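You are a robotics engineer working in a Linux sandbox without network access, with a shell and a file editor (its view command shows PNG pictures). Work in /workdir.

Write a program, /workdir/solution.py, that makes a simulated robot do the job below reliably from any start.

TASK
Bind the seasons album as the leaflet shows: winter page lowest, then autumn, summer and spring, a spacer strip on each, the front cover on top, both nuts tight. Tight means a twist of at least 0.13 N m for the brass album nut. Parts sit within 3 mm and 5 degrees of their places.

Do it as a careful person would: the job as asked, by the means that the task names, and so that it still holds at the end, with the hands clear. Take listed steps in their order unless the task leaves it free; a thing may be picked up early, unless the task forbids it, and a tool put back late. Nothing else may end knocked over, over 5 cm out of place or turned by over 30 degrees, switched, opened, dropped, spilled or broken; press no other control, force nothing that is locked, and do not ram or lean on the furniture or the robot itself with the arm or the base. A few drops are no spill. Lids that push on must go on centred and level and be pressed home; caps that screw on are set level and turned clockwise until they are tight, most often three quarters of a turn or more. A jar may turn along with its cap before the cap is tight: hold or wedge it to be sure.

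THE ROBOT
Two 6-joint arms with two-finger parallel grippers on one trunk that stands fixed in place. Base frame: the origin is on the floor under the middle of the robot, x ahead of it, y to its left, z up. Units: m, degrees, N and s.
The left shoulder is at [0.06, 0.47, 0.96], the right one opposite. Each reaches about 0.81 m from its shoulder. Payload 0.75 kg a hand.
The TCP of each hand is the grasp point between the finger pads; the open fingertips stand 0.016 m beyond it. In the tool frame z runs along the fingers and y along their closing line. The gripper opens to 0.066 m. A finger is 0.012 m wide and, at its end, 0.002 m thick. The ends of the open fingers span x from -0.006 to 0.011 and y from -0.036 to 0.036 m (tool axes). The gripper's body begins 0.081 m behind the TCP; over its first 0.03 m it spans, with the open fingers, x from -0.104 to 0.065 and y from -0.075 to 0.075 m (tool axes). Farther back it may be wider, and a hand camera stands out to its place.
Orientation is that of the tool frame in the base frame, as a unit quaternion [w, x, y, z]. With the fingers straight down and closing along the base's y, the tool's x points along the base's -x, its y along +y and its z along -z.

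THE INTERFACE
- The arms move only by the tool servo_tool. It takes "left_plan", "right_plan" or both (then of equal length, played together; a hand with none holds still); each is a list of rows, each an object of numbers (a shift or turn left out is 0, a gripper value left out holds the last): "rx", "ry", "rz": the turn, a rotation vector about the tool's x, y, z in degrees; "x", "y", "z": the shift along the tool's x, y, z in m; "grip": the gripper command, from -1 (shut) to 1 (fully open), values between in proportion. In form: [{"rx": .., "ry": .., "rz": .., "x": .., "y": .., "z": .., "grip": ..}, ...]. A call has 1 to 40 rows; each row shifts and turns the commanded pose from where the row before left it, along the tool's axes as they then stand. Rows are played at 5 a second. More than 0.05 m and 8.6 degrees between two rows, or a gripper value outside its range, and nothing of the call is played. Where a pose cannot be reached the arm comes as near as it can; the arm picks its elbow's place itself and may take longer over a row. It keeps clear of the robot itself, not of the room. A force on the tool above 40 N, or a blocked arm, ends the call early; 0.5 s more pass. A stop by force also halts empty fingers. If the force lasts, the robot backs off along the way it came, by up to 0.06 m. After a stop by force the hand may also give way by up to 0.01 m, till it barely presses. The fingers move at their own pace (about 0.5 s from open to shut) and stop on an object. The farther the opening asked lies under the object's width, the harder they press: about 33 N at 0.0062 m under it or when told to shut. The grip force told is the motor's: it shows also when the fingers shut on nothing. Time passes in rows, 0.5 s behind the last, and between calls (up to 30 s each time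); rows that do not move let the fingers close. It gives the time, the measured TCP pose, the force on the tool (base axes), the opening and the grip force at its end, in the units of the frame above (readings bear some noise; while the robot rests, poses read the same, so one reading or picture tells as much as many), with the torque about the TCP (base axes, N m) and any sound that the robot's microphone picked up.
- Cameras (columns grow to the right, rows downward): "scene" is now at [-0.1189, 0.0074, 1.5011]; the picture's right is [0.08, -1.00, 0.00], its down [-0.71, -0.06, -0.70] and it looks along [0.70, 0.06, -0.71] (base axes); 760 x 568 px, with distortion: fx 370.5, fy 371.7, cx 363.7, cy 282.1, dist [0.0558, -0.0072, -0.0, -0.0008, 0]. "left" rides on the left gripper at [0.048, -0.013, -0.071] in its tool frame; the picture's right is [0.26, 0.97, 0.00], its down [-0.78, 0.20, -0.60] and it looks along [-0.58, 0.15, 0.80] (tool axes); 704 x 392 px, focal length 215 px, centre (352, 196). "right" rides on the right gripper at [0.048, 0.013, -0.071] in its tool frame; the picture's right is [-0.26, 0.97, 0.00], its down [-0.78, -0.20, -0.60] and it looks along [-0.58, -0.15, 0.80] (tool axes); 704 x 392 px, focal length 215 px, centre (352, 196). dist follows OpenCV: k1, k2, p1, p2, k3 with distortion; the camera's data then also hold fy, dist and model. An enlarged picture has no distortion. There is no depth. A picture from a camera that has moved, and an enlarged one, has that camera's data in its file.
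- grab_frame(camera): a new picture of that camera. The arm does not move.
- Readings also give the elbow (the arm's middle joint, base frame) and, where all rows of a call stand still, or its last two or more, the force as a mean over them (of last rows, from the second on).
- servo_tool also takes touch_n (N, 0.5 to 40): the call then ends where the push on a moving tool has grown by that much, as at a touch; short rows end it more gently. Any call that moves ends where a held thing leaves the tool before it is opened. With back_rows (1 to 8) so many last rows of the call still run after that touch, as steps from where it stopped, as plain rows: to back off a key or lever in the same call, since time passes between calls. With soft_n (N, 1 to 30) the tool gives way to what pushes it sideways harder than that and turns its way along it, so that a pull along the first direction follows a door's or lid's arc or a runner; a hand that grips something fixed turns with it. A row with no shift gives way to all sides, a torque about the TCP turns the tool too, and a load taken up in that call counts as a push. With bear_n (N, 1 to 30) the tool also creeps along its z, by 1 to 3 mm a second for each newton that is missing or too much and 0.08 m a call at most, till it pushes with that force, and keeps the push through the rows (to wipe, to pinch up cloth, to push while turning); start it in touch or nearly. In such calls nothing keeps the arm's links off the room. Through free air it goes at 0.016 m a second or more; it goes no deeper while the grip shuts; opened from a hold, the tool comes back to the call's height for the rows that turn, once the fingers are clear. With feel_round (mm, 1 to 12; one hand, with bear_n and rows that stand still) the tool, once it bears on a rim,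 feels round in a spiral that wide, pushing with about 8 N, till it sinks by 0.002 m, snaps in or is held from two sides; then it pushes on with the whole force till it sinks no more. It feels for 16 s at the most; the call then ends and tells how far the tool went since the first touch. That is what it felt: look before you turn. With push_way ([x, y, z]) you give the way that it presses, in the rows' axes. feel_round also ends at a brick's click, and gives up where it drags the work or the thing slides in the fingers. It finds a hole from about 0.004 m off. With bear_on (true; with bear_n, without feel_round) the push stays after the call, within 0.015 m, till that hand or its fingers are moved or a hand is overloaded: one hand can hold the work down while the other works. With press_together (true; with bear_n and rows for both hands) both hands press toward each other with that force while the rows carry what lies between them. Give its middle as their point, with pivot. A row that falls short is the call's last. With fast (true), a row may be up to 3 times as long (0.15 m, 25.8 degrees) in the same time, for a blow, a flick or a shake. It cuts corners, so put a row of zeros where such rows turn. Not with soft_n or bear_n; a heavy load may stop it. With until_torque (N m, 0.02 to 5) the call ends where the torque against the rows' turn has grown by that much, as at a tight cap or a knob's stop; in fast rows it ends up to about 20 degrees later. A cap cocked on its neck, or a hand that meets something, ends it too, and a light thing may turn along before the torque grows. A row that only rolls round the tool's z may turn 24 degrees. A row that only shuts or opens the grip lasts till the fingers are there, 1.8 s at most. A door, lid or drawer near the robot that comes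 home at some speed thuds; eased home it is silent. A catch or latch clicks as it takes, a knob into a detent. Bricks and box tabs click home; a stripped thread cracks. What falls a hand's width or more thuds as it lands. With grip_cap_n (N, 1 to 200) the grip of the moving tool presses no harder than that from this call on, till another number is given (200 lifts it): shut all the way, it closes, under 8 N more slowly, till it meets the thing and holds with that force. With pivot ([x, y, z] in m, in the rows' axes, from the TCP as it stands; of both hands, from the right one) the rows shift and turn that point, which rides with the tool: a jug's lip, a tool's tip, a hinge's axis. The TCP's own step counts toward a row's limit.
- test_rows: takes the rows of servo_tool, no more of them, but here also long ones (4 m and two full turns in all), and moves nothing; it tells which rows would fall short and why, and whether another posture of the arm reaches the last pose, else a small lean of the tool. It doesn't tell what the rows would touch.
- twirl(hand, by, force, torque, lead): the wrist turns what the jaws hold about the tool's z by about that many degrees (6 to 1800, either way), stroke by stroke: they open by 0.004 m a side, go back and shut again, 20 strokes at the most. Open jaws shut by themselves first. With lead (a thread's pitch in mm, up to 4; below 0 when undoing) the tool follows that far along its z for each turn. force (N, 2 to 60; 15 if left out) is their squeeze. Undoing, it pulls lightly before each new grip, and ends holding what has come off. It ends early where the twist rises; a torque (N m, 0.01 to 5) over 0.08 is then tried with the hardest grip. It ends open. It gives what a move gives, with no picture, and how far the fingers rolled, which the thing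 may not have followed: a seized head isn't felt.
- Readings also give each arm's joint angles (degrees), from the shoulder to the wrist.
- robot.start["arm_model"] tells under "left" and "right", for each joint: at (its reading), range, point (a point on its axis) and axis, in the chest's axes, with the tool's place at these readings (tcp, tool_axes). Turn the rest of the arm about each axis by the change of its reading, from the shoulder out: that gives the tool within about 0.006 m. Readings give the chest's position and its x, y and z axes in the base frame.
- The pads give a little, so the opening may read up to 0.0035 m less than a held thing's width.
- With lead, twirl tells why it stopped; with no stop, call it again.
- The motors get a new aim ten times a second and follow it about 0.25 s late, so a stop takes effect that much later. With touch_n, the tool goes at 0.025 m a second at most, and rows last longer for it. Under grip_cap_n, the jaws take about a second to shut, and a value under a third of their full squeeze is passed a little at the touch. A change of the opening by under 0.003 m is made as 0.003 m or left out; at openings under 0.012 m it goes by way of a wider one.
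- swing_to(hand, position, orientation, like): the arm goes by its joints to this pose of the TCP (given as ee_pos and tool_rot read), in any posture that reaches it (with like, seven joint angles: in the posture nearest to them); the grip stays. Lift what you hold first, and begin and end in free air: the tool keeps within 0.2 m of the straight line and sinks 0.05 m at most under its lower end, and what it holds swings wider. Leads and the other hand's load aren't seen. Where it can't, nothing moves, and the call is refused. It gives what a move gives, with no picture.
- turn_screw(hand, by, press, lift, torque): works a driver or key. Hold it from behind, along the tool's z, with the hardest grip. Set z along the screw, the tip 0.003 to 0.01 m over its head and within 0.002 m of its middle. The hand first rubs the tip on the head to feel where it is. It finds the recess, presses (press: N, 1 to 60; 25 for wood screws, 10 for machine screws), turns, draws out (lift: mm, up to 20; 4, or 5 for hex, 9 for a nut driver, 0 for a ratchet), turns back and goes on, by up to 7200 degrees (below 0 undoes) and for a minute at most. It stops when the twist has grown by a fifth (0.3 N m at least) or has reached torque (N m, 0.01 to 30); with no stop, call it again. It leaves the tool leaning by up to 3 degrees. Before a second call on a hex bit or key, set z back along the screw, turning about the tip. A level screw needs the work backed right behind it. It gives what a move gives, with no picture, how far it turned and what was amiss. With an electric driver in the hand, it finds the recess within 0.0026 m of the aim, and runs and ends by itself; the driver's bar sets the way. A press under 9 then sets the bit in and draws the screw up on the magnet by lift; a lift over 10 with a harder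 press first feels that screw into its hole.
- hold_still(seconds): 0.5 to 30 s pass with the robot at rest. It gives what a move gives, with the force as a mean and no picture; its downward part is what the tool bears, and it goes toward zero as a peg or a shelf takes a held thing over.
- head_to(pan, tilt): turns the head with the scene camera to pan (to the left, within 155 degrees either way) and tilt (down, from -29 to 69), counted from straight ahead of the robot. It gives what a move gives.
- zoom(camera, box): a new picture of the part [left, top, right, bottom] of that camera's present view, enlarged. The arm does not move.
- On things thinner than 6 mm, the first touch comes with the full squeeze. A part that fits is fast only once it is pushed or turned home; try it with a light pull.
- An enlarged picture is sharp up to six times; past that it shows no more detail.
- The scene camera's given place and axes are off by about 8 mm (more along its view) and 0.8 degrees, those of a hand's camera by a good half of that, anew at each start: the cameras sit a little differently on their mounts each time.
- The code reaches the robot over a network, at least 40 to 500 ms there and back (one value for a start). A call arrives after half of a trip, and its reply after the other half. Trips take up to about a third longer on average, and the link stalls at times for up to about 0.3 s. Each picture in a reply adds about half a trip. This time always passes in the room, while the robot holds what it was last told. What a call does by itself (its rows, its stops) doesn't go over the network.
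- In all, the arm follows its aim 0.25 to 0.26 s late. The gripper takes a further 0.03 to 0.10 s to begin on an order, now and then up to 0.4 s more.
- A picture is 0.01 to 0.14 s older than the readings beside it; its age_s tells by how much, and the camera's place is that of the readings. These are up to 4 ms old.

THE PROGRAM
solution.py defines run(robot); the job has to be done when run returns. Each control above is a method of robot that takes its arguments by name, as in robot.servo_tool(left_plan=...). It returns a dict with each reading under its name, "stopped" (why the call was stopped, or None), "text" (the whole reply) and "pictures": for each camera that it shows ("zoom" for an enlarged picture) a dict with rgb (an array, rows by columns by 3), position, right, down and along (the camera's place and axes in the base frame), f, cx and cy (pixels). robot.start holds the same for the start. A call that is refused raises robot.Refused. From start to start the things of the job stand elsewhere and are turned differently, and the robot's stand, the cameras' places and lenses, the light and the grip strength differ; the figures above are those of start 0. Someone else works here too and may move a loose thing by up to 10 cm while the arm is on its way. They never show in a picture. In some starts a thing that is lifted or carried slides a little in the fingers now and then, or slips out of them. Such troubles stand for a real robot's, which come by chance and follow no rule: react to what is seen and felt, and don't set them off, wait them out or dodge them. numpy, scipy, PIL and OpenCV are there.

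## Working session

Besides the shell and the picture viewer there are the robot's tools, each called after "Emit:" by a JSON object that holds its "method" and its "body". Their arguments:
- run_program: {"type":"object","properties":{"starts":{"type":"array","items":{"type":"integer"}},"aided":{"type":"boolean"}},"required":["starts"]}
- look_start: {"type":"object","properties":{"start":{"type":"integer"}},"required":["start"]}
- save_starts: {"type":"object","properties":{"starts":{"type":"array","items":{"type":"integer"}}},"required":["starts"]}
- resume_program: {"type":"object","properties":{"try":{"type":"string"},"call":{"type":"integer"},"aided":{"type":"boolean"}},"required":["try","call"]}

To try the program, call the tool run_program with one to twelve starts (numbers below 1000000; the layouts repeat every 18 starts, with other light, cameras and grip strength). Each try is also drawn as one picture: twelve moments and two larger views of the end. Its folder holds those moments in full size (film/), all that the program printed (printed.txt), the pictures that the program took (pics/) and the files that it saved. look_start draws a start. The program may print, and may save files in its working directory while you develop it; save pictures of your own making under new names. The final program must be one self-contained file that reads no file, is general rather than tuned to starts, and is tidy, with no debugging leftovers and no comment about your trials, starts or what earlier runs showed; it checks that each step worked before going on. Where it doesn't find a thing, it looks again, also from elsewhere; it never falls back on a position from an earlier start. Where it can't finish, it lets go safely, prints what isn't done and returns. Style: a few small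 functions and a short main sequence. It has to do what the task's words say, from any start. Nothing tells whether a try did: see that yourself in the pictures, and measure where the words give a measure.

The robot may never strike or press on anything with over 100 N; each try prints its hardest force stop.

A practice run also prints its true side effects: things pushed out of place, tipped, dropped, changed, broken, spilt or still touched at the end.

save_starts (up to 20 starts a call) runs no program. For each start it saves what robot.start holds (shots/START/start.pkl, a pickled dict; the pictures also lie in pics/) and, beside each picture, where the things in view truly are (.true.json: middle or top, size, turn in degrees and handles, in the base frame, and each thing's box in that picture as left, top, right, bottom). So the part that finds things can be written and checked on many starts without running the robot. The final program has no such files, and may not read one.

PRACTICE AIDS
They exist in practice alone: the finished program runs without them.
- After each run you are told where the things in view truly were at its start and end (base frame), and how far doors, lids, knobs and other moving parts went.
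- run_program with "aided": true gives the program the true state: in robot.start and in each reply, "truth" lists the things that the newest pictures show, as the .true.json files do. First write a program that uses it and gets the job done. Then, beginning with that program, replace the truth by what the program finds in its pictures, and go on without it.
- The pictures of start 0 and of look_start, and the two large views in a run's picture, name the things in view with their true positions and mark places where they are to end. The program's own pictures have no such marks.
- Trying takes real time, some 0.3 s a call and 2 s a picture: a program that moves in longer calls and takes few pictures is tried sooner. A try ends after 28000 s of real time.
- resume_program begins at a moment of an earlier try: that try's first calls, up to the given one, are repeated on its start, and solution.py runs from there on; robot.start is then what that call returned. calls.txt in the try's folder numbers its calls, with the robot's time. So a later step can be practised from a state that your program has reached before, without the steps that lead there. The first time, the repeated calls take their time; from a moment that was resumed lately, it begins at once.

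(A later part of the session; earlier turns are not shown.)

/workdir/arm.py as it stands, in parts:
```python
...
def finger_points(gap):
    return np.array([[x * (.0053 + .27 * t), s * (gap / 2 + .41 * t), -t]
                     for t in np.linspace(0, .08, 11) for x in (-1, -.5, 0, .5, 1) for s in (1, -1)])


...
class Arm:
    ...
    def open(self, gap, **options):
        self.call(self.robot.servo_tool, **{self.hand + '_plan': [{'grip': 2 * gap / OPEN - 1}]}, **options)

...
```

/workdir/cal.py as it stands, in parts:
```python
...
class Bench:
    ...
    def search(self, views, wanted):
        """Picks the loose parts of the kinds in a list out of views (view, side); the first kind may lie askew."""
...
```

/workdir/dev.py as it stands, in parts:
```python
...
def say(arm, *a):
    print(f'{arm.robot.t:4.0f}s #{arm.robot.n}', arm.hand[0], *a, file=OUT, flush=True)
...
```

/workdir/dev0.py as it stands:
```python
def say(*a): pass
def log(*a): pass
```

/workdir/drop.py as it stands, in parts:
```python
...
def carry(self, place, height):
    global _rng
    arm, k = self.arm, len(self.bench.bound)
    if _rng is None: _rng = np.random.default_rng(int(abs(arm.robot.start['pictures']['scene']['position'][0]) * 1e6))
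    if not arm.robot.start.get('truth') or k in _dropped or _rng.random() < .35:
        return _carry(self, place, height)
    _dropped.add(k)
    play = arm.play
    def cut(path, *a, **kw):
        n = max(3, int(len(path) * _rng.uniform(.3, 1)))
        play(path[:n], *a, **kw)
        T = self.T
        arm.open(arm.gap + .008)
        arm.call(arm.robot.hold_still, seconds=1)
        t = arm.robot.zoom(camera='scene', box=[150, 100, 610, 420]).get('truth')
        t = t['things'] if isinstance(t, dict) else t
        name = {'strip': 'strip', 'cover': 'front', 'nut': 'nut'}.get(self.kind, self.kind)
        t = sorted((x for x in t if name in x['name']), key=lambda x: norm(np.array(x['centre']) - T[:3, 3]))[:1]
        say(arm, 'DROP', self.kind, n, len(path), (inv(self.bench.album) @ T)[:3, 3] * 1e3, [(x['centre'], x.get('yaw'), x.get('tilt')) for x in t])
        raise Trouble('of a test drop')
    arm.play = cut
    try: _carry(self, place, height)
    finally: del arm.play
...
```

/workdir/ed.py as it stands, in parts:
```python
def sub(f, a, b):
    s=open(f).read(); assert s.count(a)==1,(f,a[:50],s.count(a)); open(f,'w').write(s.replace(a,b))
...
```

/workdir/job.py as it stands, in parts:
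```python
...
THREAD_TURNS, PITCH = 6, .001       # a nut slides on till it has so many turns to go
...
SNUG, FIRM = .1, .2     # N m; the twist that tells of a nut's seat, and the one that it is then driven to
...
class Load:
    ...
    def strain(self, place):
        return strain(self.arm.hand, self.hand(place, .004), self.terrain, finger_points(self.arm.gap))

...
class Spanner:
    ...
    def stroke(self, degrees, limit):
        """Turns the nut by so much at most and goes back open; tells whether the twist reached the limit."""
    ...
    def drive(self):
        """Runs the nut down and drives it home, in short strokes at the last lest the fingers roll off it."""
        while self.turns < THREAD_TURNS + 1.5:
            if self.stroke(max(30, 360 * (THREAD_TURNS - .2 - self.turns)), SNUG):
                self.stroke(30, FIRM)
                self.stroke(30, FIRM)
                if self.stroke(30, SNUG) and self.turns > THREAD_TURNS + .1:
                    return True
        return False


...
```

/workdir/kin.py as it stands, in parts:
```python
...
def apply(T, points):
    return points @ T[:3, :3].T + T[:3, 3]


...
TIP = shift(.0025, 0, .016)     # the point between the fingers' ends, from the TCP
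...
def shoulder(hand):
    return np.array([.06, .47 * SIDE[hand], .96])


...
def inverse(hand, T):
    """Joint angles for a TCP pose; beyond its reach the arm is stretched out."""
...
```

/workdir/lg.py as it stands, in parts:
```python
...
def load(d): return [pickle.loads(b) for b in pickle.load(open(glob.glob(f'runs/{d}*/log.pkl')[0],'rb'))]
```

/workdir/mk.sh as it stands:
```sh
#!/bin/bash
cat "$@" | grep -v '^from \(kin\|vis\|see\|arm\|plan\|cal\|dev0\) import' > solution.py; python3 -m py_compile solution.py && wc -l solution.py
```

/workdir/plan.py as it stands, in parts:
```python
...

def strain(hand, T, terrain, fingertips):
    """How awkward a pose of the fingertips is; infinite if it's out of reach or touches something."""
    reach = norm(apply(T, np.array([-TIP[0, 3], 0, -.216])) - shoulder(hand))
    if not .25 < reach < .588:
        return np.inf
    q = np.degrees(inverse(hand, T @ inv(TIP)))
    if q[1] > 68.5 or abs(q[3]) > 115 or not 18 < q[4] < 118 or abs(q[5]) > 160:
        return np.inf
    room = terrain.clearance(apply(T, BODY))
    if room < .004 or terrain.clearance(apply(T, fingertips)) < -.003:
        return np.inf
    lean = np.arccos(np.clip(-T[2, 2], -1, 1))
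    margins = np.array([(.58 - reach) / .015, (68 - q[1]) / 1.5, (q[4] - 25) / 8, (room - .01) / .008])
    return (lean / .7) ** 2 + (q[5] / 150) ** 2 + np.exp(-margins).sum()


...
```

```bash
cd /workdir && cat s6.py s4.py pr.sh; ls runs | tail -30; python3 s6.py 025 | cut -c1-260 | head -120
```

```text
import re,glob,sys,numpy as np
for d in sorted(glob.glob(f'runs/{sys.argv[1]}_*')):
    out=[];worst=0
    for l in open(d+'/say.txt'):
        if 'plan stroke' in l: out.append('\n   '+l.split('plan stroke')[1].strip()+':');continue
        if 'TROUBLE' in l and out: out.append('TROUBLE')
        m=re.search(r'stroke (\d+) ([\d.]+) turned (-?\d+) (\S+) \[(.*?)\](.*)',l)
        if not m: continue
        o=norm=np.hypot(*map(float,m[5].split()[:2]))
        if float(m[4])>5.85 or 'stopped' in l: out.append(f'{m[4]}{"F" if m[2]=="0.2" else ""}{"!" if "stopped" in l else ""}'+(f'({o:.0f})' if o>2.5 else ''))
    print(d[5:],' '.join(out))
import re,glob,sys,numpy as np
for d in sorted(glob.glob(f'runs/{sys.argv[1]}_*')):
    tot=None;out=[]
    for l in open(d+'/say.txt'):
        if 'plan stroke' in l: out.append('\n  '+l.split('plan stroke')[1].strip()+':');tot=None;continue
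        m=re.search(r'stroke (\d+) ([\d.]+) turned (-?\d+) (\S+) \[(.*?)\] .*\], (-?[\d.]+), (\d+)\)\](.*)',l)
        if not m: continue
        a,y=float(m[3]),float(m[6])
        if tot is None: tot=a;step=a
        else:
            step=(prev-y+90)%360-90;tot+=step
        prev=y
        out.append(f'{a:.0f}>{step:.0f}' if tot<1950 else f'[{a:.0f}>{step:.0f} ={tot:.0f} {m[4]}{" STOP"+m[2] if "stopped" in m[8] else ""}]')
    print(d,' '.join(out))
#!/bin/bash
# print the filtered output of the last run
n=$(ls runs | tail -1 | cut -c1-3); for d in runs/${n}_*; do echo "== $d"; grep -E "$1" $d/say.txt | cut -c1-${2:-170}; done
015_start10
015_start4
015_start5
016_start10
017_start10
018_start10
019_start10
020_start10
021_start10
022_start0
022_start4
022_start5
023_start0
023_start1
023_start10
023_start4
023_start5
023_start7
024_start0
024_start10
024_start4
024_start7
025_start0
025_start10
025_start12
025_start13
025_start3
025_start4
025_start5
025_start6
025_start0 
   80 lean 41: 5.94 6.02! 6.10F 6.18F 6.18! 
   100 lean 28: 5.88 5.96 6.04 6.10! 6.18F 6.26F 6.27!
025_start10 
   120 lean 20: 5.86! 5.94F 6.02F 6.02! 6.03! 6.11F 6.20F 6.24! 
   170 lean 10: 5.87 5.95 6.03 6.07! 6.15F! 6.23F 6.23!
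025_start12 
   120 lean 20: 5.87 5.95 6.03! 6.11F 6.19F 6.20! 
   170 lean 10: 5.88 5.90! 5.98F 6.06F 6.07! 6.07! 6.15F! 6.23F! 6.24!
025_start13 
   110 lean 28: 5.88 5.96 6.04 6.04! 6.12F! 6.20F 6.20! 
   170 lean 10: 5.87 5.95 6.03 6.06! 6.14F 6.22F 6.22!
025_start3 
   80 lean 35: 5.86 5.95! 6.03F 6.11F! 6.13! 
   100 lean 28: 5.87 5.96 6.00! 6.08F 6.16F 6.17!
025_start4 
   70 lean 46: 5.87 5.96 6.04 6.07! 6.15F 6.23F 6.31! 
   90 lean 35: 5.89 5.98! 6.06F 6.14F 6.14!
025_start5 
   170 lean 10: 5.87 5.96 6.04 6.06! 6.14F 6.22F 6.23! 
   170 lean 0: 5.87 5.88! 5.96F 6.04F 6.10!
025_start6 
   100 lean 28: 5.87 5.95! 6.03F 6.08F! 6.10! 
   140 lean 14: 5.87 5.96 5.98! 6.06F 6.14F 6.15!
```

```bash
cd /workdir && ls runs/025_start3; cat runs/025_start3/printed.txt; grep -n -B14 -A6 "did not go over" runs/025_start3/say.txt | cut -c1-220
```

```text
calls.txt
film
film.png
log.pkl
pics
printed.txt
say.txt
solution.py
state0_52.pkl
state10_615.pkl
state11_763.pkl
state1_107.pkl
state2_144.pkl
state3_197.pkl
state4_248.pkl
state5_303.pkl
state6_352.pkl
state7_381.pkl
state8_424.pkl
state9_451.pkl
Once more, as the strip did not go over the posts.
The album is bound.
99- 368s #192 r sight autumn 0.64 0.59 [ 0.    0.01  0.01 -0.02  0.01  0.01]
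100- 368s #192 r stage -1 [ 0.89  0.78 -1.29  0.88  0.65 -1.31]
101- 379s #197 l follow winter 0.38 [ 9.94  0.07  9.94 -0.51] True
102- 379s #197 l seated autumn 0.66 True [ 0.32  0.34 -0.01 -0.11  0.05  0.54]
103- 379s #199 r plan strip 0.042 0.75 True [ 504.85 -248.23  756.09] tilt 0 yaw -91 -91 lean 28 az 90
104- 406s #202 r sight strip 0.81 0.87 [ 0.18 -0.73 -0.76 -0.41 -0.24 -0.09]
105- 406s #202 r located [ 0.03 -0.76 -0.03 -0.04 -0.   -0.05] 756.0528517758999
106- 411s #204 r settle [-0.29  1.22 -0.37]
107- 414s #206 r settle [-0.87 -0.06 -0.89]
108- 416s #207 r gap 0.0168 33.0
109- 421s #209 r sight strip 0.58 0.45 [-0.13  0.18 -3.56  1.73 -0.32  0.29]
110- 422s #210 r gap 0.0168 33.0
111- 427s #212 r sight strip 0.61 0.45 [ 0.16 -0.02 -0.35 -0.62 -0.04 -0.22]
112- 429s #213 r put [-0.19  1.16  0.71  0.03  0.03 -0.42]
113: 439s #217 l TROUBLE the strip did not go over the posts
114- 439s #218 l follow autumn 0.65 [-0.17 -0.05 -0.18 -0.6 ] False
115- 439s #218 l seated strip 0.34 False [ 0.23 -2.27 -0.01  0.01  0.    0.66]
116- 439s #220 r plan strip 0.042 0.78 True [394.28   2.77 756.07] tilt 0 yaw -91 -91 lean 35 az 90
117- 469s #223 r sight strip 0.74 0.85 [ 0.3  -0.38  0.03 -0.15 -0.51 -0.32]
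118- 469s #223 r located [ 0.21 -0.25  0.01 -0.01 -0.   -0.2 ] 756.0885256394479
119- 474s #225 r settle [-1.54 -0.54 -2.28]
```

```bash
cd /workdir && grep -n -B14 -A3 "did not go over" runs/025_start6/say.txt | cut -c1-220; cat p1.py; grep -h -c . runs/025_*/say.txt; grep -h TROUBLE runs/025_*/say.txt
```

```text
203- 573s #334 r sight spring 0.65 0.51 [ 0.   -0.01  0.03  0.05 -0.03 -0.01]
204- 573s #334 r stage -1 [ 0.14  1.04 -1.26  0.14  1.22 -1.47]
205- 582s #339 l follow summer 0.35 [ 8.86 -0.12  8.86  0.07] True
206- 582s #339 l seated spring 0.59 True [ 0.06 -1.04 -0.03 -0.31  0.03 -0.08]
207- 582s #341 r plan strip 0.042 0.76 True [ 452.83 -350.29  757.89] tilt 0 yaw -90 -90 lean -14 az -90
208- 590s #344 r sight strip 0.74 1.00 [-0.16 -1.61 -1.78 -0.3   1.84  0.08]
209- 590s #344 r located [-0.09 -0.53  0.1   0.    0.    0.03] 757.9876123060806
210- 595s #346 r settle [-1.05  0.36  0.15]
211- 598s #348 r settle [-0.23  0.18 -0.25]
212- 599s #349 r gap 0.0168 33.3
213- 605s #351 r sight strip 0.79 0.54 [ 0.71 -0.89 -2.12 -0.29  0.59  0.21]
214- 606s #352 r gap 0.0168 32.3
215- 611s #354 r sight strip 0.70 0.54 [ 0.03 -0.16  0.17  0.46  0.27 -0.31]
216- 613s #355 r put [ 0.21 -1.63  0.54 -0.16  0.1  -0.16]
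217: 621s #359 l TROUBLE the strip did not go over the posts
218- 621s #360 l follow spring 0.59 [-0.98 -0.09 -0.98 -0.02] False
219- 621s #360 l seated strip 0.35 False [ 0.24 -1.31 -0.01  0.01 -0.   -0.09]
220- 621s #362 l plan strip 0.042 0.73 True [ 311.96 -109.34  757.89] tilt 0 yaw -180 -90 lean 20 az 90
import pickle,json,glob,time,sys
from plan import *
np.set_printoptions(precision=3,suppress=True,linewidth=200)
class R: pass
K={'winter page':'winter','autumn page':'autumn','summer page':'summer','spring page':'spring','album front cover':'cover','spacer strip':'strip','brass album nut':'nut'}
ORDER=['winter','strip','autumn','strip','summer','strip','spring','strip','cover','nut','nut']
def seats(album):
    z,out,n=0,[],0
    for kind in ORDER:
        if kind=='nut': out.append(album@shift(-.056,.03*(1-2*n),z+.01));n+=1;continue
        z+=THICK[kind];out.append(album@shift(-.056*(kind=='strip'),0,z))
    return out
for s in map(int,sys.argv[1:]):
    r=R();r.start=pickle.load(open(f'shots/{s}/start.pkl','rb'));b=Bench(r)
    tr=json.load(open(glob.glob(f'shots/{s}/pics/*scene*.true.json')[0]))['things']
    c=[t for t in tr if t['name']=='album back cover'][0]['centre'];b.album=pose(rot_z(-np.pi/2),[c[0],c[1],.753])
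    loose=[]
    for t in tr:
        if t['name'] in K:
            k=K[t['name']];f=R();f.T=pose(rot_z(np.radians(t['yaw'])),[*t['centre'][:2],.749+THICK[k]+REST*(k in FLATS)]);b.loose.append((k,f))
    t0=time.time();out=[]
    for kind,goal in zip(ORDER,seats(b.album)):
        c=[f for k,f in b.loose if k==kind]
        if not c: out.append(kind+' missing');b.bound.append((kind,goal));continue
        f=c[-1];o=kind[:3]+':'
        for n in range(4):
            cost,arm,grip,place,final=plan(b,kind,f.T,goal,b.terrain(f))
            if not np.isfinite(cost): o+=' FAIL';break
            A,B=f.T@grip,place@grip;az=lambda T:np.degrees(np.arctan2(T[1,1],T[0,1]))-90
            o+=f' {arm.hand[0].upper()}{np.degrees(np.arctan2(grip[2,0],-grip[2,2]))*-1:.0f}({(az(A)+180)%360-180:.0f}>{(az(B)+180)%360-180:.0f})'+(f'c{cost:.0f}' if n==0 else '');f.T=place
            if final: break
        out.append(o);b.loose=[l for l in b.loose if l[1] is not f];b.bound.append((kind,goal))
    print(s,b.album[:2,3],f'{time.time()-t0:.0f}s',' | '.join(out))
562
477
470
473
494
610
444
441
 410s #206 l TROUBLE the autumn is not where it should be
 616s #303 l TROUBLE the strip is not where it should be
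 202s #125 l TROUBLE the strip is not where it should be
 310s #183 l TROUBLE the left arm was stopped (stopped in row 7 (left hand): the held thing left the tool; the commanded pose is now the measured one)
 439s #217 l TROUBLE the strip did not go over the posts
 621s #359 l TROUBLE the strip did not go over the posts
```

```bash
cd /workdir && cat > r1.py <<'E'
import os; os.environ['OMP_NUM_THREADS']='1'
import sys, pickle, glob, numpy as np
from job import *
import dev0
d=sys.argv[1]
L=[pickle.loads(x) for x in pickle.load(open(d+'/log.pkl','rb'))]
S=[x for x in L if x[0]=='sight']
k=int(sys.argv[2]); st=pickle.load(open(glob.glob(f'{d}/state{k}_*.pkl')[0],'rb')) if 0 else None
for i,x in enumerate(S):
    if x[1]=='strip':
        _,kind,pic,cam,tip,gap,T,fT,m=x
        hand='right' if len(sys.argv)<4 else sys.argv[3]
        reach=norm(apply(tip, np.array([-TIP[0, 3], 0, -.216])) - shoulder(hand))
        q=np.degrees(inverse(hand,tip@inv(TIP)))
        print(i,(fT[:3,3]*1e3).round(1),round(m,2),round(reach,4),q.round(1))
E
python3 r1.py runs/025_start3 3 | sed -n 8,16p;  python3 r1.py runs/025_start6 3 | head -40
```

```text
19 [507.6  -2.7 780.9] 0.6 0.5707 [ 55.   59.8  50.5 -36.   53.5  73.1]
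20 [508.2  -1.5 768.7] 0.58 0.5704 [ 55.   61.   50.6 -36.9  52.   74.4]
21 [509.7  -1.8 761.9] 0.65 0.5673 [ 54.9  61.   52.3 -38.7  49.6  76.6]
33 [ 504.1 -248.4  755.3] 0.81 0.4157 [ 32.7  28.  104.6 -34.5  27.8  61.6]
34 [509.7  -3.6 830.6] 0.58 0.5885 [ 53.2  59.4  38.7 -25.1  66.6  61.1]
35 [393.5   4.3 771.5] 0.61 0.5312 [ 63.   49.9  68.7 -30.1  52.4  80.5]
36 [393.9   2.5 756.1] 0.74 0.5248 [ 65.7  47.1  71.2 -41.   54.4  89.3]
37 [508.2  -1.3 833.7] 0.57 0.5758 [ 55.   56.   47.5 -33.4  59.6  68.6]
38 [508.1  -2.3 817.3] 0.62 0.5702 [ 54.9  56.1  50.7 -34.9  55.8  71.1]
13 [ 451.  -184.7  756.8] 0.67 0.4321 [ 41.2  28.7 100.2 -21.5  38.   56.3]
14 [450.8   6.3 836.3] 0.74 0.5774 [ 56.   53.9  46.5 -17.9  68.8  60.5]
15 [453.    6.4 823.4] 0.78 0.5799 [ 55.3  55.8  44.9 -16.1  68.9  59.4]
16 [451.6   6.3 822.9] 0.78 0.5773 [ 55.3  55.   46.6 -16.   67.6  59.5]
17 [451.6   6.9 819.7] 0.84 0.581 [ 55.   56.3  44.2 -14.7  69.3  58.2]
18 [452.1   6.8 811.9] 0.68 0.5776 [ 55.4  56.2  46.3 -16.4  66.8  59.7]
19 [450.4   7.1 798.4] 0.64 0.5775 [ 55.3  57.4  46.4 -15.7  66.   59.6]
20 [451.3   7.1 786.7] 0.64 0.5752 [ 55.1  57.9  47.8 -15.6  63.4  59.8]
21 [450.5   7.1 773.4] 0.63 0.5789 [ 55.3  60.3  45.6 -15.7  64.6  59.8]
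22 [451.    7.5 765. ] 0.62 0.5812 [ 55.4  62.   44.  -16.4  65.1  60.2]
31 [ 451.4 -239.5  757. ] 0.68 0.399 [ 35.3  23.8 108.8 -21.9  32.6  51.9]
32 [450.2   5.8 837.1] 0.72 0.5786 [ 55.9  54.2  45.7 -17.3  69.6  60.2]
33 [450.8   6.2 816.3] 0.78 0.5789 [ 55.4  56.1  45.5 -16.1  68.1  59.7]
34 [452.5   7.6 811.3] 0.54 0.5752 [ 55.7  55.6  47.9 -17.5  65.1  60.9]
35 [452.6   8.1 811.1] 0.56 0.5753 [ 55.8  55.7  47.8 -17.7  65.1  60.9]
36 [450.1   5.7 802.8] 0.59 0.568 [ 55.8  54.4  51.9 -18.   61.4  61.9]
37 [450.3   6.1 790.3] 0.54 0.5757 [ 56.3  57.8  47.5 -19.1  64.8  61.7]
38 [449.8   5.9 777.4] 0.57 0.5779 [ 56.5  59.9  46.1 -19.7  65.1  62.3]
49 [ 451.5 -294.4  756.5] 0.68 0.3707 [ 28.4  20.1 115.8 -20.9  27.9  45.3]
50 [448.8   5.8 834.2] 0.71 0.5783 [ 56.1  54.3  45.9 -17.7  69.5  60.7]
51 [450.    5.8 818.1] 0.82 0.5779 [ 55.4  55.6  46.2 -16.   67.9  59.8]
52 [450.5   5.9 806.9] 0.64 0.5746 [ 55.8  55.8  48.2 -17.5  65.2  61.3]
53 [450.1   6.1 795.6] 0.57 0.5792 [ 56.2  58.4  45.4 -18.4  67.1  61.2]
54 [450.5   7.8 788.1] 0.47 0.5797 [ 56.1  59.4  45.  -18.2  66.3  61.4]
61 [ 451.2 -350.1  756.1] 0.74 0.3638 [  19.4   18.3  117.4   -8.7   31.  -154.2]
62 [449.9   4.3 833.7] 0.79 0.5883 [  54.6   57.5   38.8  -11.7   75.8 -123.7]
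63 [ 313.4 -110.   772.4] 0.7 0.4855 [ 58.2  40.5  84.7  -7.6  67.2 -27.9]
64 [ 313.2 -109.4  756.6] 0.73 0.499 [ 59.9  39.4  80.3 -10.   77.6 153.2]
65 [451.4   8.5 834.6] 0.77 0.5791 [ 56.   54.4  45.4 -17.5  69.   60.4]
66 [450.7   6.2 819.7] 0.75 0.5752 [ 55.9  54.7  47.8 -17.6  66.6  61.2]
67 [451.6   6.4 807.2] 0.65 0.5723 [ 55.8  55.   49.5 -17.7  64.   61.9]
68 [451.7   5.4 800.2] 0.61 0.5722 [ 55.5  55.6  49.6 -17.1  63.5  61.3]
```

```bash
cd /workdir && cat > r2.py <<'E'
import re,glob,json,sys,numpy as np
K={'winter page':'winter','autumn page':'autumn','summer page':'summer','spring page':'spring','album front cover':'cover','spacer strip':'strip','brass album nut':'nut'}
for d in sorted(sum((glob.glob(f'runs/{r}_*') for r in sys.argv[1:]),[])):
    s=int(d.split('start')[1])
    tr=json.load(open(glob.glob(f'shots/{s}/pics/*scene*.true.json')[0]))['things']
    out=[]
    try: lines=open(d+'/say.txt').readlines()
    except: continue
    for l in lines:
        if 'TROUBLE' in l: out.append('<'+l.split('TROUBLE')[1].strip()[:40]+'>')
        m=re.search(r'(\d+)s #\d+ (.) plan (winter|autumn|summer|spring|cover|strip|nut) .*?(True|False) \[(.*?)\]',l)
        if not m: continue
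        p=np.array(list(map(float,m[5].split())))[:2]
        c=[np.hypot(*(np.array(t['centre'][:2])*1e3-p)) for t in tr if K.get(t['name'])==m[3]]
        out.append(f'{m[3][:3]}{"" if m[4]=="True" else "~"}:{min(c) if c else -1:.0f}')
    print(d[5:],' '.join(out))
E
python3 r2.py 025 023 022; python3 - <<'E'
import json,glob
tr=json.load(open(glob.glob('/workdir/shots/0/pics/*scene*.true.json')[0]))
for t in tr['things']: print({k:v for k,v in t.items() if k!='box'})
E
```

```text
022_start0 
022_start4 
022_start5 
023_start0 win~:3 win:363 str~:5 str:160 aut~:4 aut:242 str~:5 str:159 sum~:4 sum:388 str~:5 str:160 str:197 spr~:4 spr:145 str~:5 str:175 cov~:3 cov:77 nut~:5 nut:235 <the left arm was stopped (stopped in row> nut~:5 nut:238
023_start1 win~:4 win:309 str~:6 str:179 aut:5 str~:6 str:179 sum:4 str~:7 str:177 spr:6 str~:7 str:179 cov:5 nut:7 nut:7
023_start10 win~:4 win:335 str:2 str:191 aut:4 str:2 sum:5 str:2 spr:2 str:2 cov:4 nut:2 nut:2 <the left arm was stopped (stopped in row> <the left arm was stopped (stopped in row> <the left arm was stopped (stopped in row>
023_start4 win~:2 win:305 str~:4 str~:153 str:173 str:194 aut~:3 aut:216 str~:4 str~:155 str:173 sum~:3 sum:332 str~:4 str~:153 str:175 spr:3 str~:4 str:175 cov:3 <the right arm was stopped (stopped in ro> <no hand can bring the cover to the posts> cov:139 <the cover is not where it should be> <no hand can bring the cover to the posts> cov:139 <the cover is not where it should be> <no hand can bring the cover to the posts> <no hand can bring the cover to the posts> <no hand can bring the cover to the posts> cov:139 <the cover is not where it should be> <no hand can bring the cover to the posts>
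023_start5 win:7 str:5 <the strip is not where it should be> str:32 aut:6 str~:4 str:165 sum:7 str~:4 str:168 str:202 <the strip is not where it should be> str~:4 str:165 <the fingers missed the strip> <no hand can bring the strip to the posts> <no hand can bring the strip to the posts> <no hand can bring the strip to the posts> <no hand can bring the strip to the posts> <no hand can bring the strip to the posts>
023_start7 win:5 str~:4 str:177 aut:4 str~:4 str:175 sum:5 str~:4 str:177 str:192 spr:3 str~:3 str:178 str:193 str:192 str:193 cov:4 nut:3 nut:2 <the left arm was stopped (stopped in row> <the left arm was stopped (stopped in row>
025_start0 win:4 str~:6 str:158 aut:5 <the autumn is not where it should be> str~:6 str:159 sum:4 str~:6 <the strip is not where it should be> str~:7 str:161 spr~:5 spr:145 str~:6 str:161 cov~:3 cov:76 nut~:6 nut:235 nut~:6 nut:237
025_start10 win~:5 win:336 str:3 <the strip is not where it should be> str:3 aut:5 <the left arm was stopped (stopped in row> aut:11 str:3 sum:6 str:36 spr:2 str:3 cov:4 nut:2 nut:3
025_start12 win~:6 win:364 str~:6 str:171 aut:6 str~:7 str:170 sum:6 str~:7 str:170 spr:6 str~:7 str:169 cov:6 nut~:7 nut:224 nut:7
025_start13 win:10 str~:7 str:156 aut:9 str~:7 str:158 sum:11 str~:6 str:154 spr:5 str~:7 str:169 cov:8 nut~:5 nut:229 nut~:6 nut:228
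025_start3 win~:9 win:314 str:8 aut~:9 aut:225 str:8 <the strip did not go over the posts> str:218 sum~:10 sum:341 str~:8 str:211 spr:7 str~:9 str:210 cov:8 nut:8 nut:7
025_start4 win~:1 win:303 str~:2 str~:154 str:176 aut~:2 aut:218 str~:2 str:157 sum~:2 sum:334 str~:2 str~:156 str:177 spr:2 str~:2 str:174 cov:1 nut:2 nut:2
025_start5 win:8 str:6 aut:7 str~:5 str:167 sum:8 str~:5 str:168 spr:5 str~:5 str:164 cov:7 nut:4 nut~:4 nut:239
025_start6 win~:8 win:307 str:4 aut:6 str:4 sum~:7 sum:335 str:3 spr:4 str:3 <the strip did not go over the posts> str:163 cov:7 nut:3 nut:3
{'name': 'winter page', 'centre': [0.494, 0.385, 0.763], 'size': [0.13, 0.09, 0.012], 'yaw': -90.0, 'tilt': 0, 'foot_top_z': [0.757, 0.769]}
{'name': 'spacer strip', 'centre': [0.606, -0.085, 0.753], 'size': [0.018, 0.09, 0.009], 'yaw': -90.0, 'tilt': 0, 'foot_top_z': [0.749, 0.758]}
{'name': 'autumn page', 'centre': [0.606, 0.22, 0.763], 'size': [0.13, 0.09, 0.012], 'yaw': -90.0, 'tilt': 0, 'foot_top_z': [0.757, 0.769]}
{'name': 'spacer strip', 'centre': [0.606, -0.14, 0.753], 'size': [0.018, 0.09, 0.009], 'yaw': -90.0, 'tilt': 0, 'foot_top_z': [0.749, 0.758]}
{'name': 'summer page', 'centre': [0.606, 0.385, 0.763], 'size': [0.13, 0.09, 0.012], 'yaw': -90.0, 'tilt': 0, 'foot_top_z': [0.757, 0.769]}
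{'name': 'spacer strip', 'centre': [0.606, -0.195, 0.753], 'size': [0.018, 0.09, 0.009], 'yaw': -90.0, 'tilt': 0, 'foot_top_z': [0.749, 0.758]}
{'name': 'spring page', 'centre': [0.494, -0.12, 0.763], 'size': [0.13, 0.09, 0.012], 'yaw': -90.0, 'tilt': 0, 'foot_top_z': [0.757, 0.769]}
{'name': 'spacer strip', 'centre': [0.606, -0.25, 0.753], 'size': [0.018, 0.09, 0.009], 'yaw': -90.0, 'tilt': 0, 'foot_top_z': [0.749, 0.758]}
{'name': 'album front cover', 'centre': [0.477, 0.161, 0.763], 'size': [0.136, 0.096, 0.014], 'yaw': 97.0, 'tilt': 5, 'foot_top_z': [0.749, 0.776]}
{'name': 'brass album nut', 'centre': [0.504, -0.24, 0.754], 'size': [0.022, 0.022, 0.01], 'yaw': -90.0, 'tilt': 0, 'foot_top_z': [0.749, 0.759]}
{'name': 'brass album nut', 'centre': [0.492, -0.288, 0.754], 'size': [0.022, 0.022, 0.01], 'yaw': 77.0, 'tilt': 0, 'foot_top_z': [0.749, 0.759]}
{'name': 'album board', 'centre': [0.546, 0.05, 0.748], 'size': [0.82, 0.235, 0.017], 'yaw': -90.0, 'tilt': 0, 'foot_top_z': [0.74, 0.757]}
{'name': 'album back cover', 'centre': [0.606, 0.05, 0.782], 'size': [0.136, 0.096, 0.066], 'yaw': -90.0, 'tilt': 0, 'foot_top_z': [0.749, 0.815]}
```

```bash
cd /workdir && grep -B9 -A6 "TROUBLE" runs/025_start0/say.txt | cut -c1-200; grep -B5 -A8 "TROUBLE" runs/025_start10/say.txt | cut -c1-200
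```

```text
 379s #194 l sight autumn 0.41 0.75 [-0.19 -0.82 -0.13 -0.6  -0.02  1.01]
 379s #194 l stage -2 [ 1.04 -1.99  6.95  1.05 -2.59  6.56]
 382s #195 l settle [-1.04  0.12 -1.61]
 384s #196 l settle [-0.16 -0.05  0.23]
 388s #198 l sight autumn 0.38 0.76 [-0.29 -1.1   0.43 -1.41  1.01  1.25]
 388s #198 l stage -1 [ 0.43  0.39  7.28  0.46 -0.89  8.13]
 391s #199 l settle [-0.99 -3.11  1.37]
 393s #200 l settle [-1.54 -2.37  0.41]
 397s #202 l sight autumn 0.34 0.75 [-0.2  -1.49 -0.1  -1.29  0.09  1.52]
 410s #206 l TROUBLE the autumn is not where it should be
 410s #207 l follow winter 0.40 [12.68  0.93 12.69  0.41] True
 410s #207 l seated autumn 0.64 True [ 0.66  1.3   0.04 -0.04  0.09  0.92]
 410s #209 r plan strip 0.042 0.74 False [ 610.8  -190.98  755.73] tilt 0 yaw 90 90 lean 20 az -90
 419s #212 r sight strip 0.69 1.00 [-0.56  0.07 -0.28 -0.47  0.51 -0.03]
 419s #212 r located [-0.37  0.14 -0.01 -0.   -0.   -0.02] 755.7245924482451
 424s #214 r settle [-0.34 -1.17 -1.2 ]
--
 576s #285 l stage 14 [ 0.69 -0.59 15.07  0.69 -0.23 14.89]
 580s #287 l sight summer 0.49 0.70 [-0.    0.    0.04 -0.04  0.11  0.05]
 580s #287 l stage 7 [ 0.97 -0.68  8.96  0.97 -0.57  8.6 ]
 584s #289 l sight summer 0.51 0.70 [-0.02  0.05 -0.01  0.01 -0.01 -0.06]
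 584s #289 l stage 1 [-0.2  -0.79  2.12 -0.21 -0.36  2.12]
 596s #294 l follow autumn 0.40 [11.33  1.52 11.33  2.31] True
 596s #294 l seated summer 0.60 True [ 0.04 -1.4   0.01 -0.08  0.09 -0.58]
 596s #296 r plan strip 0.042 0.74 False [ 610.36 -135.85  755.73] tilt 0 yaw -90 -90 lean 28 az 90
 606s #299 r sight strip 0.07 0.97 [ 0.86  0.21  0.31 -1.24 -0.18 -1.32]
 616s #303 l TROUBLE the strip is not where it should be
 616s #304 l follow summer 0.60 [-0.84 -0.36 -0.84  0.26] False
 616s #304 l seated strip 0.32 False [ 1.16 -1.3  -0.01 -0.01 -0.   -0.66]
 616s #306 r plan strip 0.042 0.76 False [ 603.74 -188.49  755.71] tilt 0 yaw -88 -90 lean 20 az 90
 625s #309 r sight strip 0.74 1.00 [ 0.41  0.26 -0.27 -0.36 -0.05  0.04]
 625s #309 r located [ 0.24  0.15 -0.09 -0.02  0.    0.05] 755.629510573784
 630s #311 r settle [ 0.36 -0.33 -0.75]
 175s #111 r stage 1 [0.9  0.37 2.77 0.9  0.43 2.84]
 186s #116 l follow back 0.30 [-1.86  0.62 -1.86  0.72] True
 186s #116 l seated winter 0.60 True [-0.21  0.27  0.1  -0.08 -0.06 -0.08]
 186s #118 r plan strip 0.042 0.82 True [ 407.58 -187.43  756.91] tilt 0 yaw -90 -90 lean 10 az 90
 194s #121 r sight strip 0.15 0.91 [-14.04   2.56   1.47   1.64   0.25   1.17]
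 202s #125 l TROUBLE the strip is not where it should be
 202s #126 l follow winter 0.59 [0.36 0.17 0.36 0.25] False
 202s #126 l seated strip 0.39 False [-0.43 -0.03 -0.    0.   -0.   -0.1 ]
 202s #128 r plan strip 0.042 0.79 True [ 407.18 -242.44  756.91] tilt 0 yaw 90 90 lean 10 az -90
 210s #131 r sight strip 0.79 1.00 [-0.43  0.01  0.5   0.05 -1.34  0.01]
 210s #131 r located [-0.21 -0.12 -0.    0.01 -0.01  0.02] 756.9064807861969
 214s #133 r settle [-0.74  1.89 -0.73]
 216s #134 r settle [0.62 0.94 0.67]
 220s #136 r settle [0.53 0.21 0.77]
--
 291s #173 l settle [ 2.54 -0.88 -0.15]
 293s #174 l settle [-0.29 -0.74  0.74]
 297s #176 l settle [ 1.21  0.43 -0.22]
 298s #177 l gap 0.0308 21.3
 301s #179 l gap 0.0 15.5
 310s #183 l TROUBLE the left arm was stopped (stopped in row 7 (left hand): the held thing left the tool; the commanded pose is now the measured one)
 310s #184 l follow winter 0.42 [ 0.02 -0.25  0.02 -0.12] False
 310s #184 l seated autumn 0.11 False [-0.41 -1.41  0.02 -0.13 -0.02  0.66]
 310s #186 l plan autumn 0.058 0.78 True [415.33 115.06 758.91] tilt 0 yaw -95 -90 lean 28 az 60
 318s #189 l sight autumn 0.82 0.73 [-0.47 -0.15 -1.09  0.03  0.3  -0.07]
 318s #189 l located [-0.1  -0.13 -0.06 -0.    0.01 -0.03] 758.8586502345589
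 323s #191 l settle [ 0.6  -0.16 -0.37]
 326s #193 l settle [ 0.71  0.19 -0.39]
 327s #194 l gap 0.0308 20.7
```

```bash
cd /workdir && cp job.py old/job_025.py && cp plan.py old/plan_025.py && cat > e3.py <<'E'
from ed import *
sub('plan.py','''def strain(hand, T, terrain, fingertips):''','''def strain(hand, T, terrain, fingertips, longest=.588):''')
sub('plan.py','''if not .25 < reach < .588:''','''if not .25 < reach < longest:''')
sub('job.py','''self.terrain, finger_points(self.arm.gap))''','''self.terrain, finger_points(self.arm.gap), .597)''')
sub('job.py','''        while self.turns < THREAD_TURNS + 1.5:
            if self.stroke(max(30, 360 * (THREAD_TURNS - .2 - self.turns)), SNUG):
                self.stroke(30, FIRM)
                self.stroke(30, FIRM)
                if self.stroke(30, SNUG) and self.turns > THREAD_TURNS + .1:
                    return True
        return False
''','''        for _ in range(100):
            if self.stroke(max(30, 360 * (THREAD_TURNS - .2 - self.turns)), SNUG):
                self.stroke(30, FIRM)
                self.stroke(30, FIRM)
                if self.turns > THREAD_TURNS + .2 and self.stroke(30, SNUG):
                    return True
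            if self.turns > THREAD_TURNS + 1.5:
                break
        return False
''')
E
cat ed.py; python3 e3.py && sed -i 's/_rng.random() < .35/_rng.random() < .55/' drop.py && ./mk.sh kin.py dev.py vis.py arm.py cal.py plan.py job.py drop.py
```

```text
def sub(f, a, b):
    s=open(f).read(); assert s.count(a)==1,(f,a[:50],s.count(a)); open(f,'w').write(s.replace(a,b))
def between(f, a, b, new):
    s=open(f).read(); i=s.index(a); j=s.index(b,i) if b else len(s); open(f,'w').write(s[:i]+new+s[j:])
1263 solution.py
```

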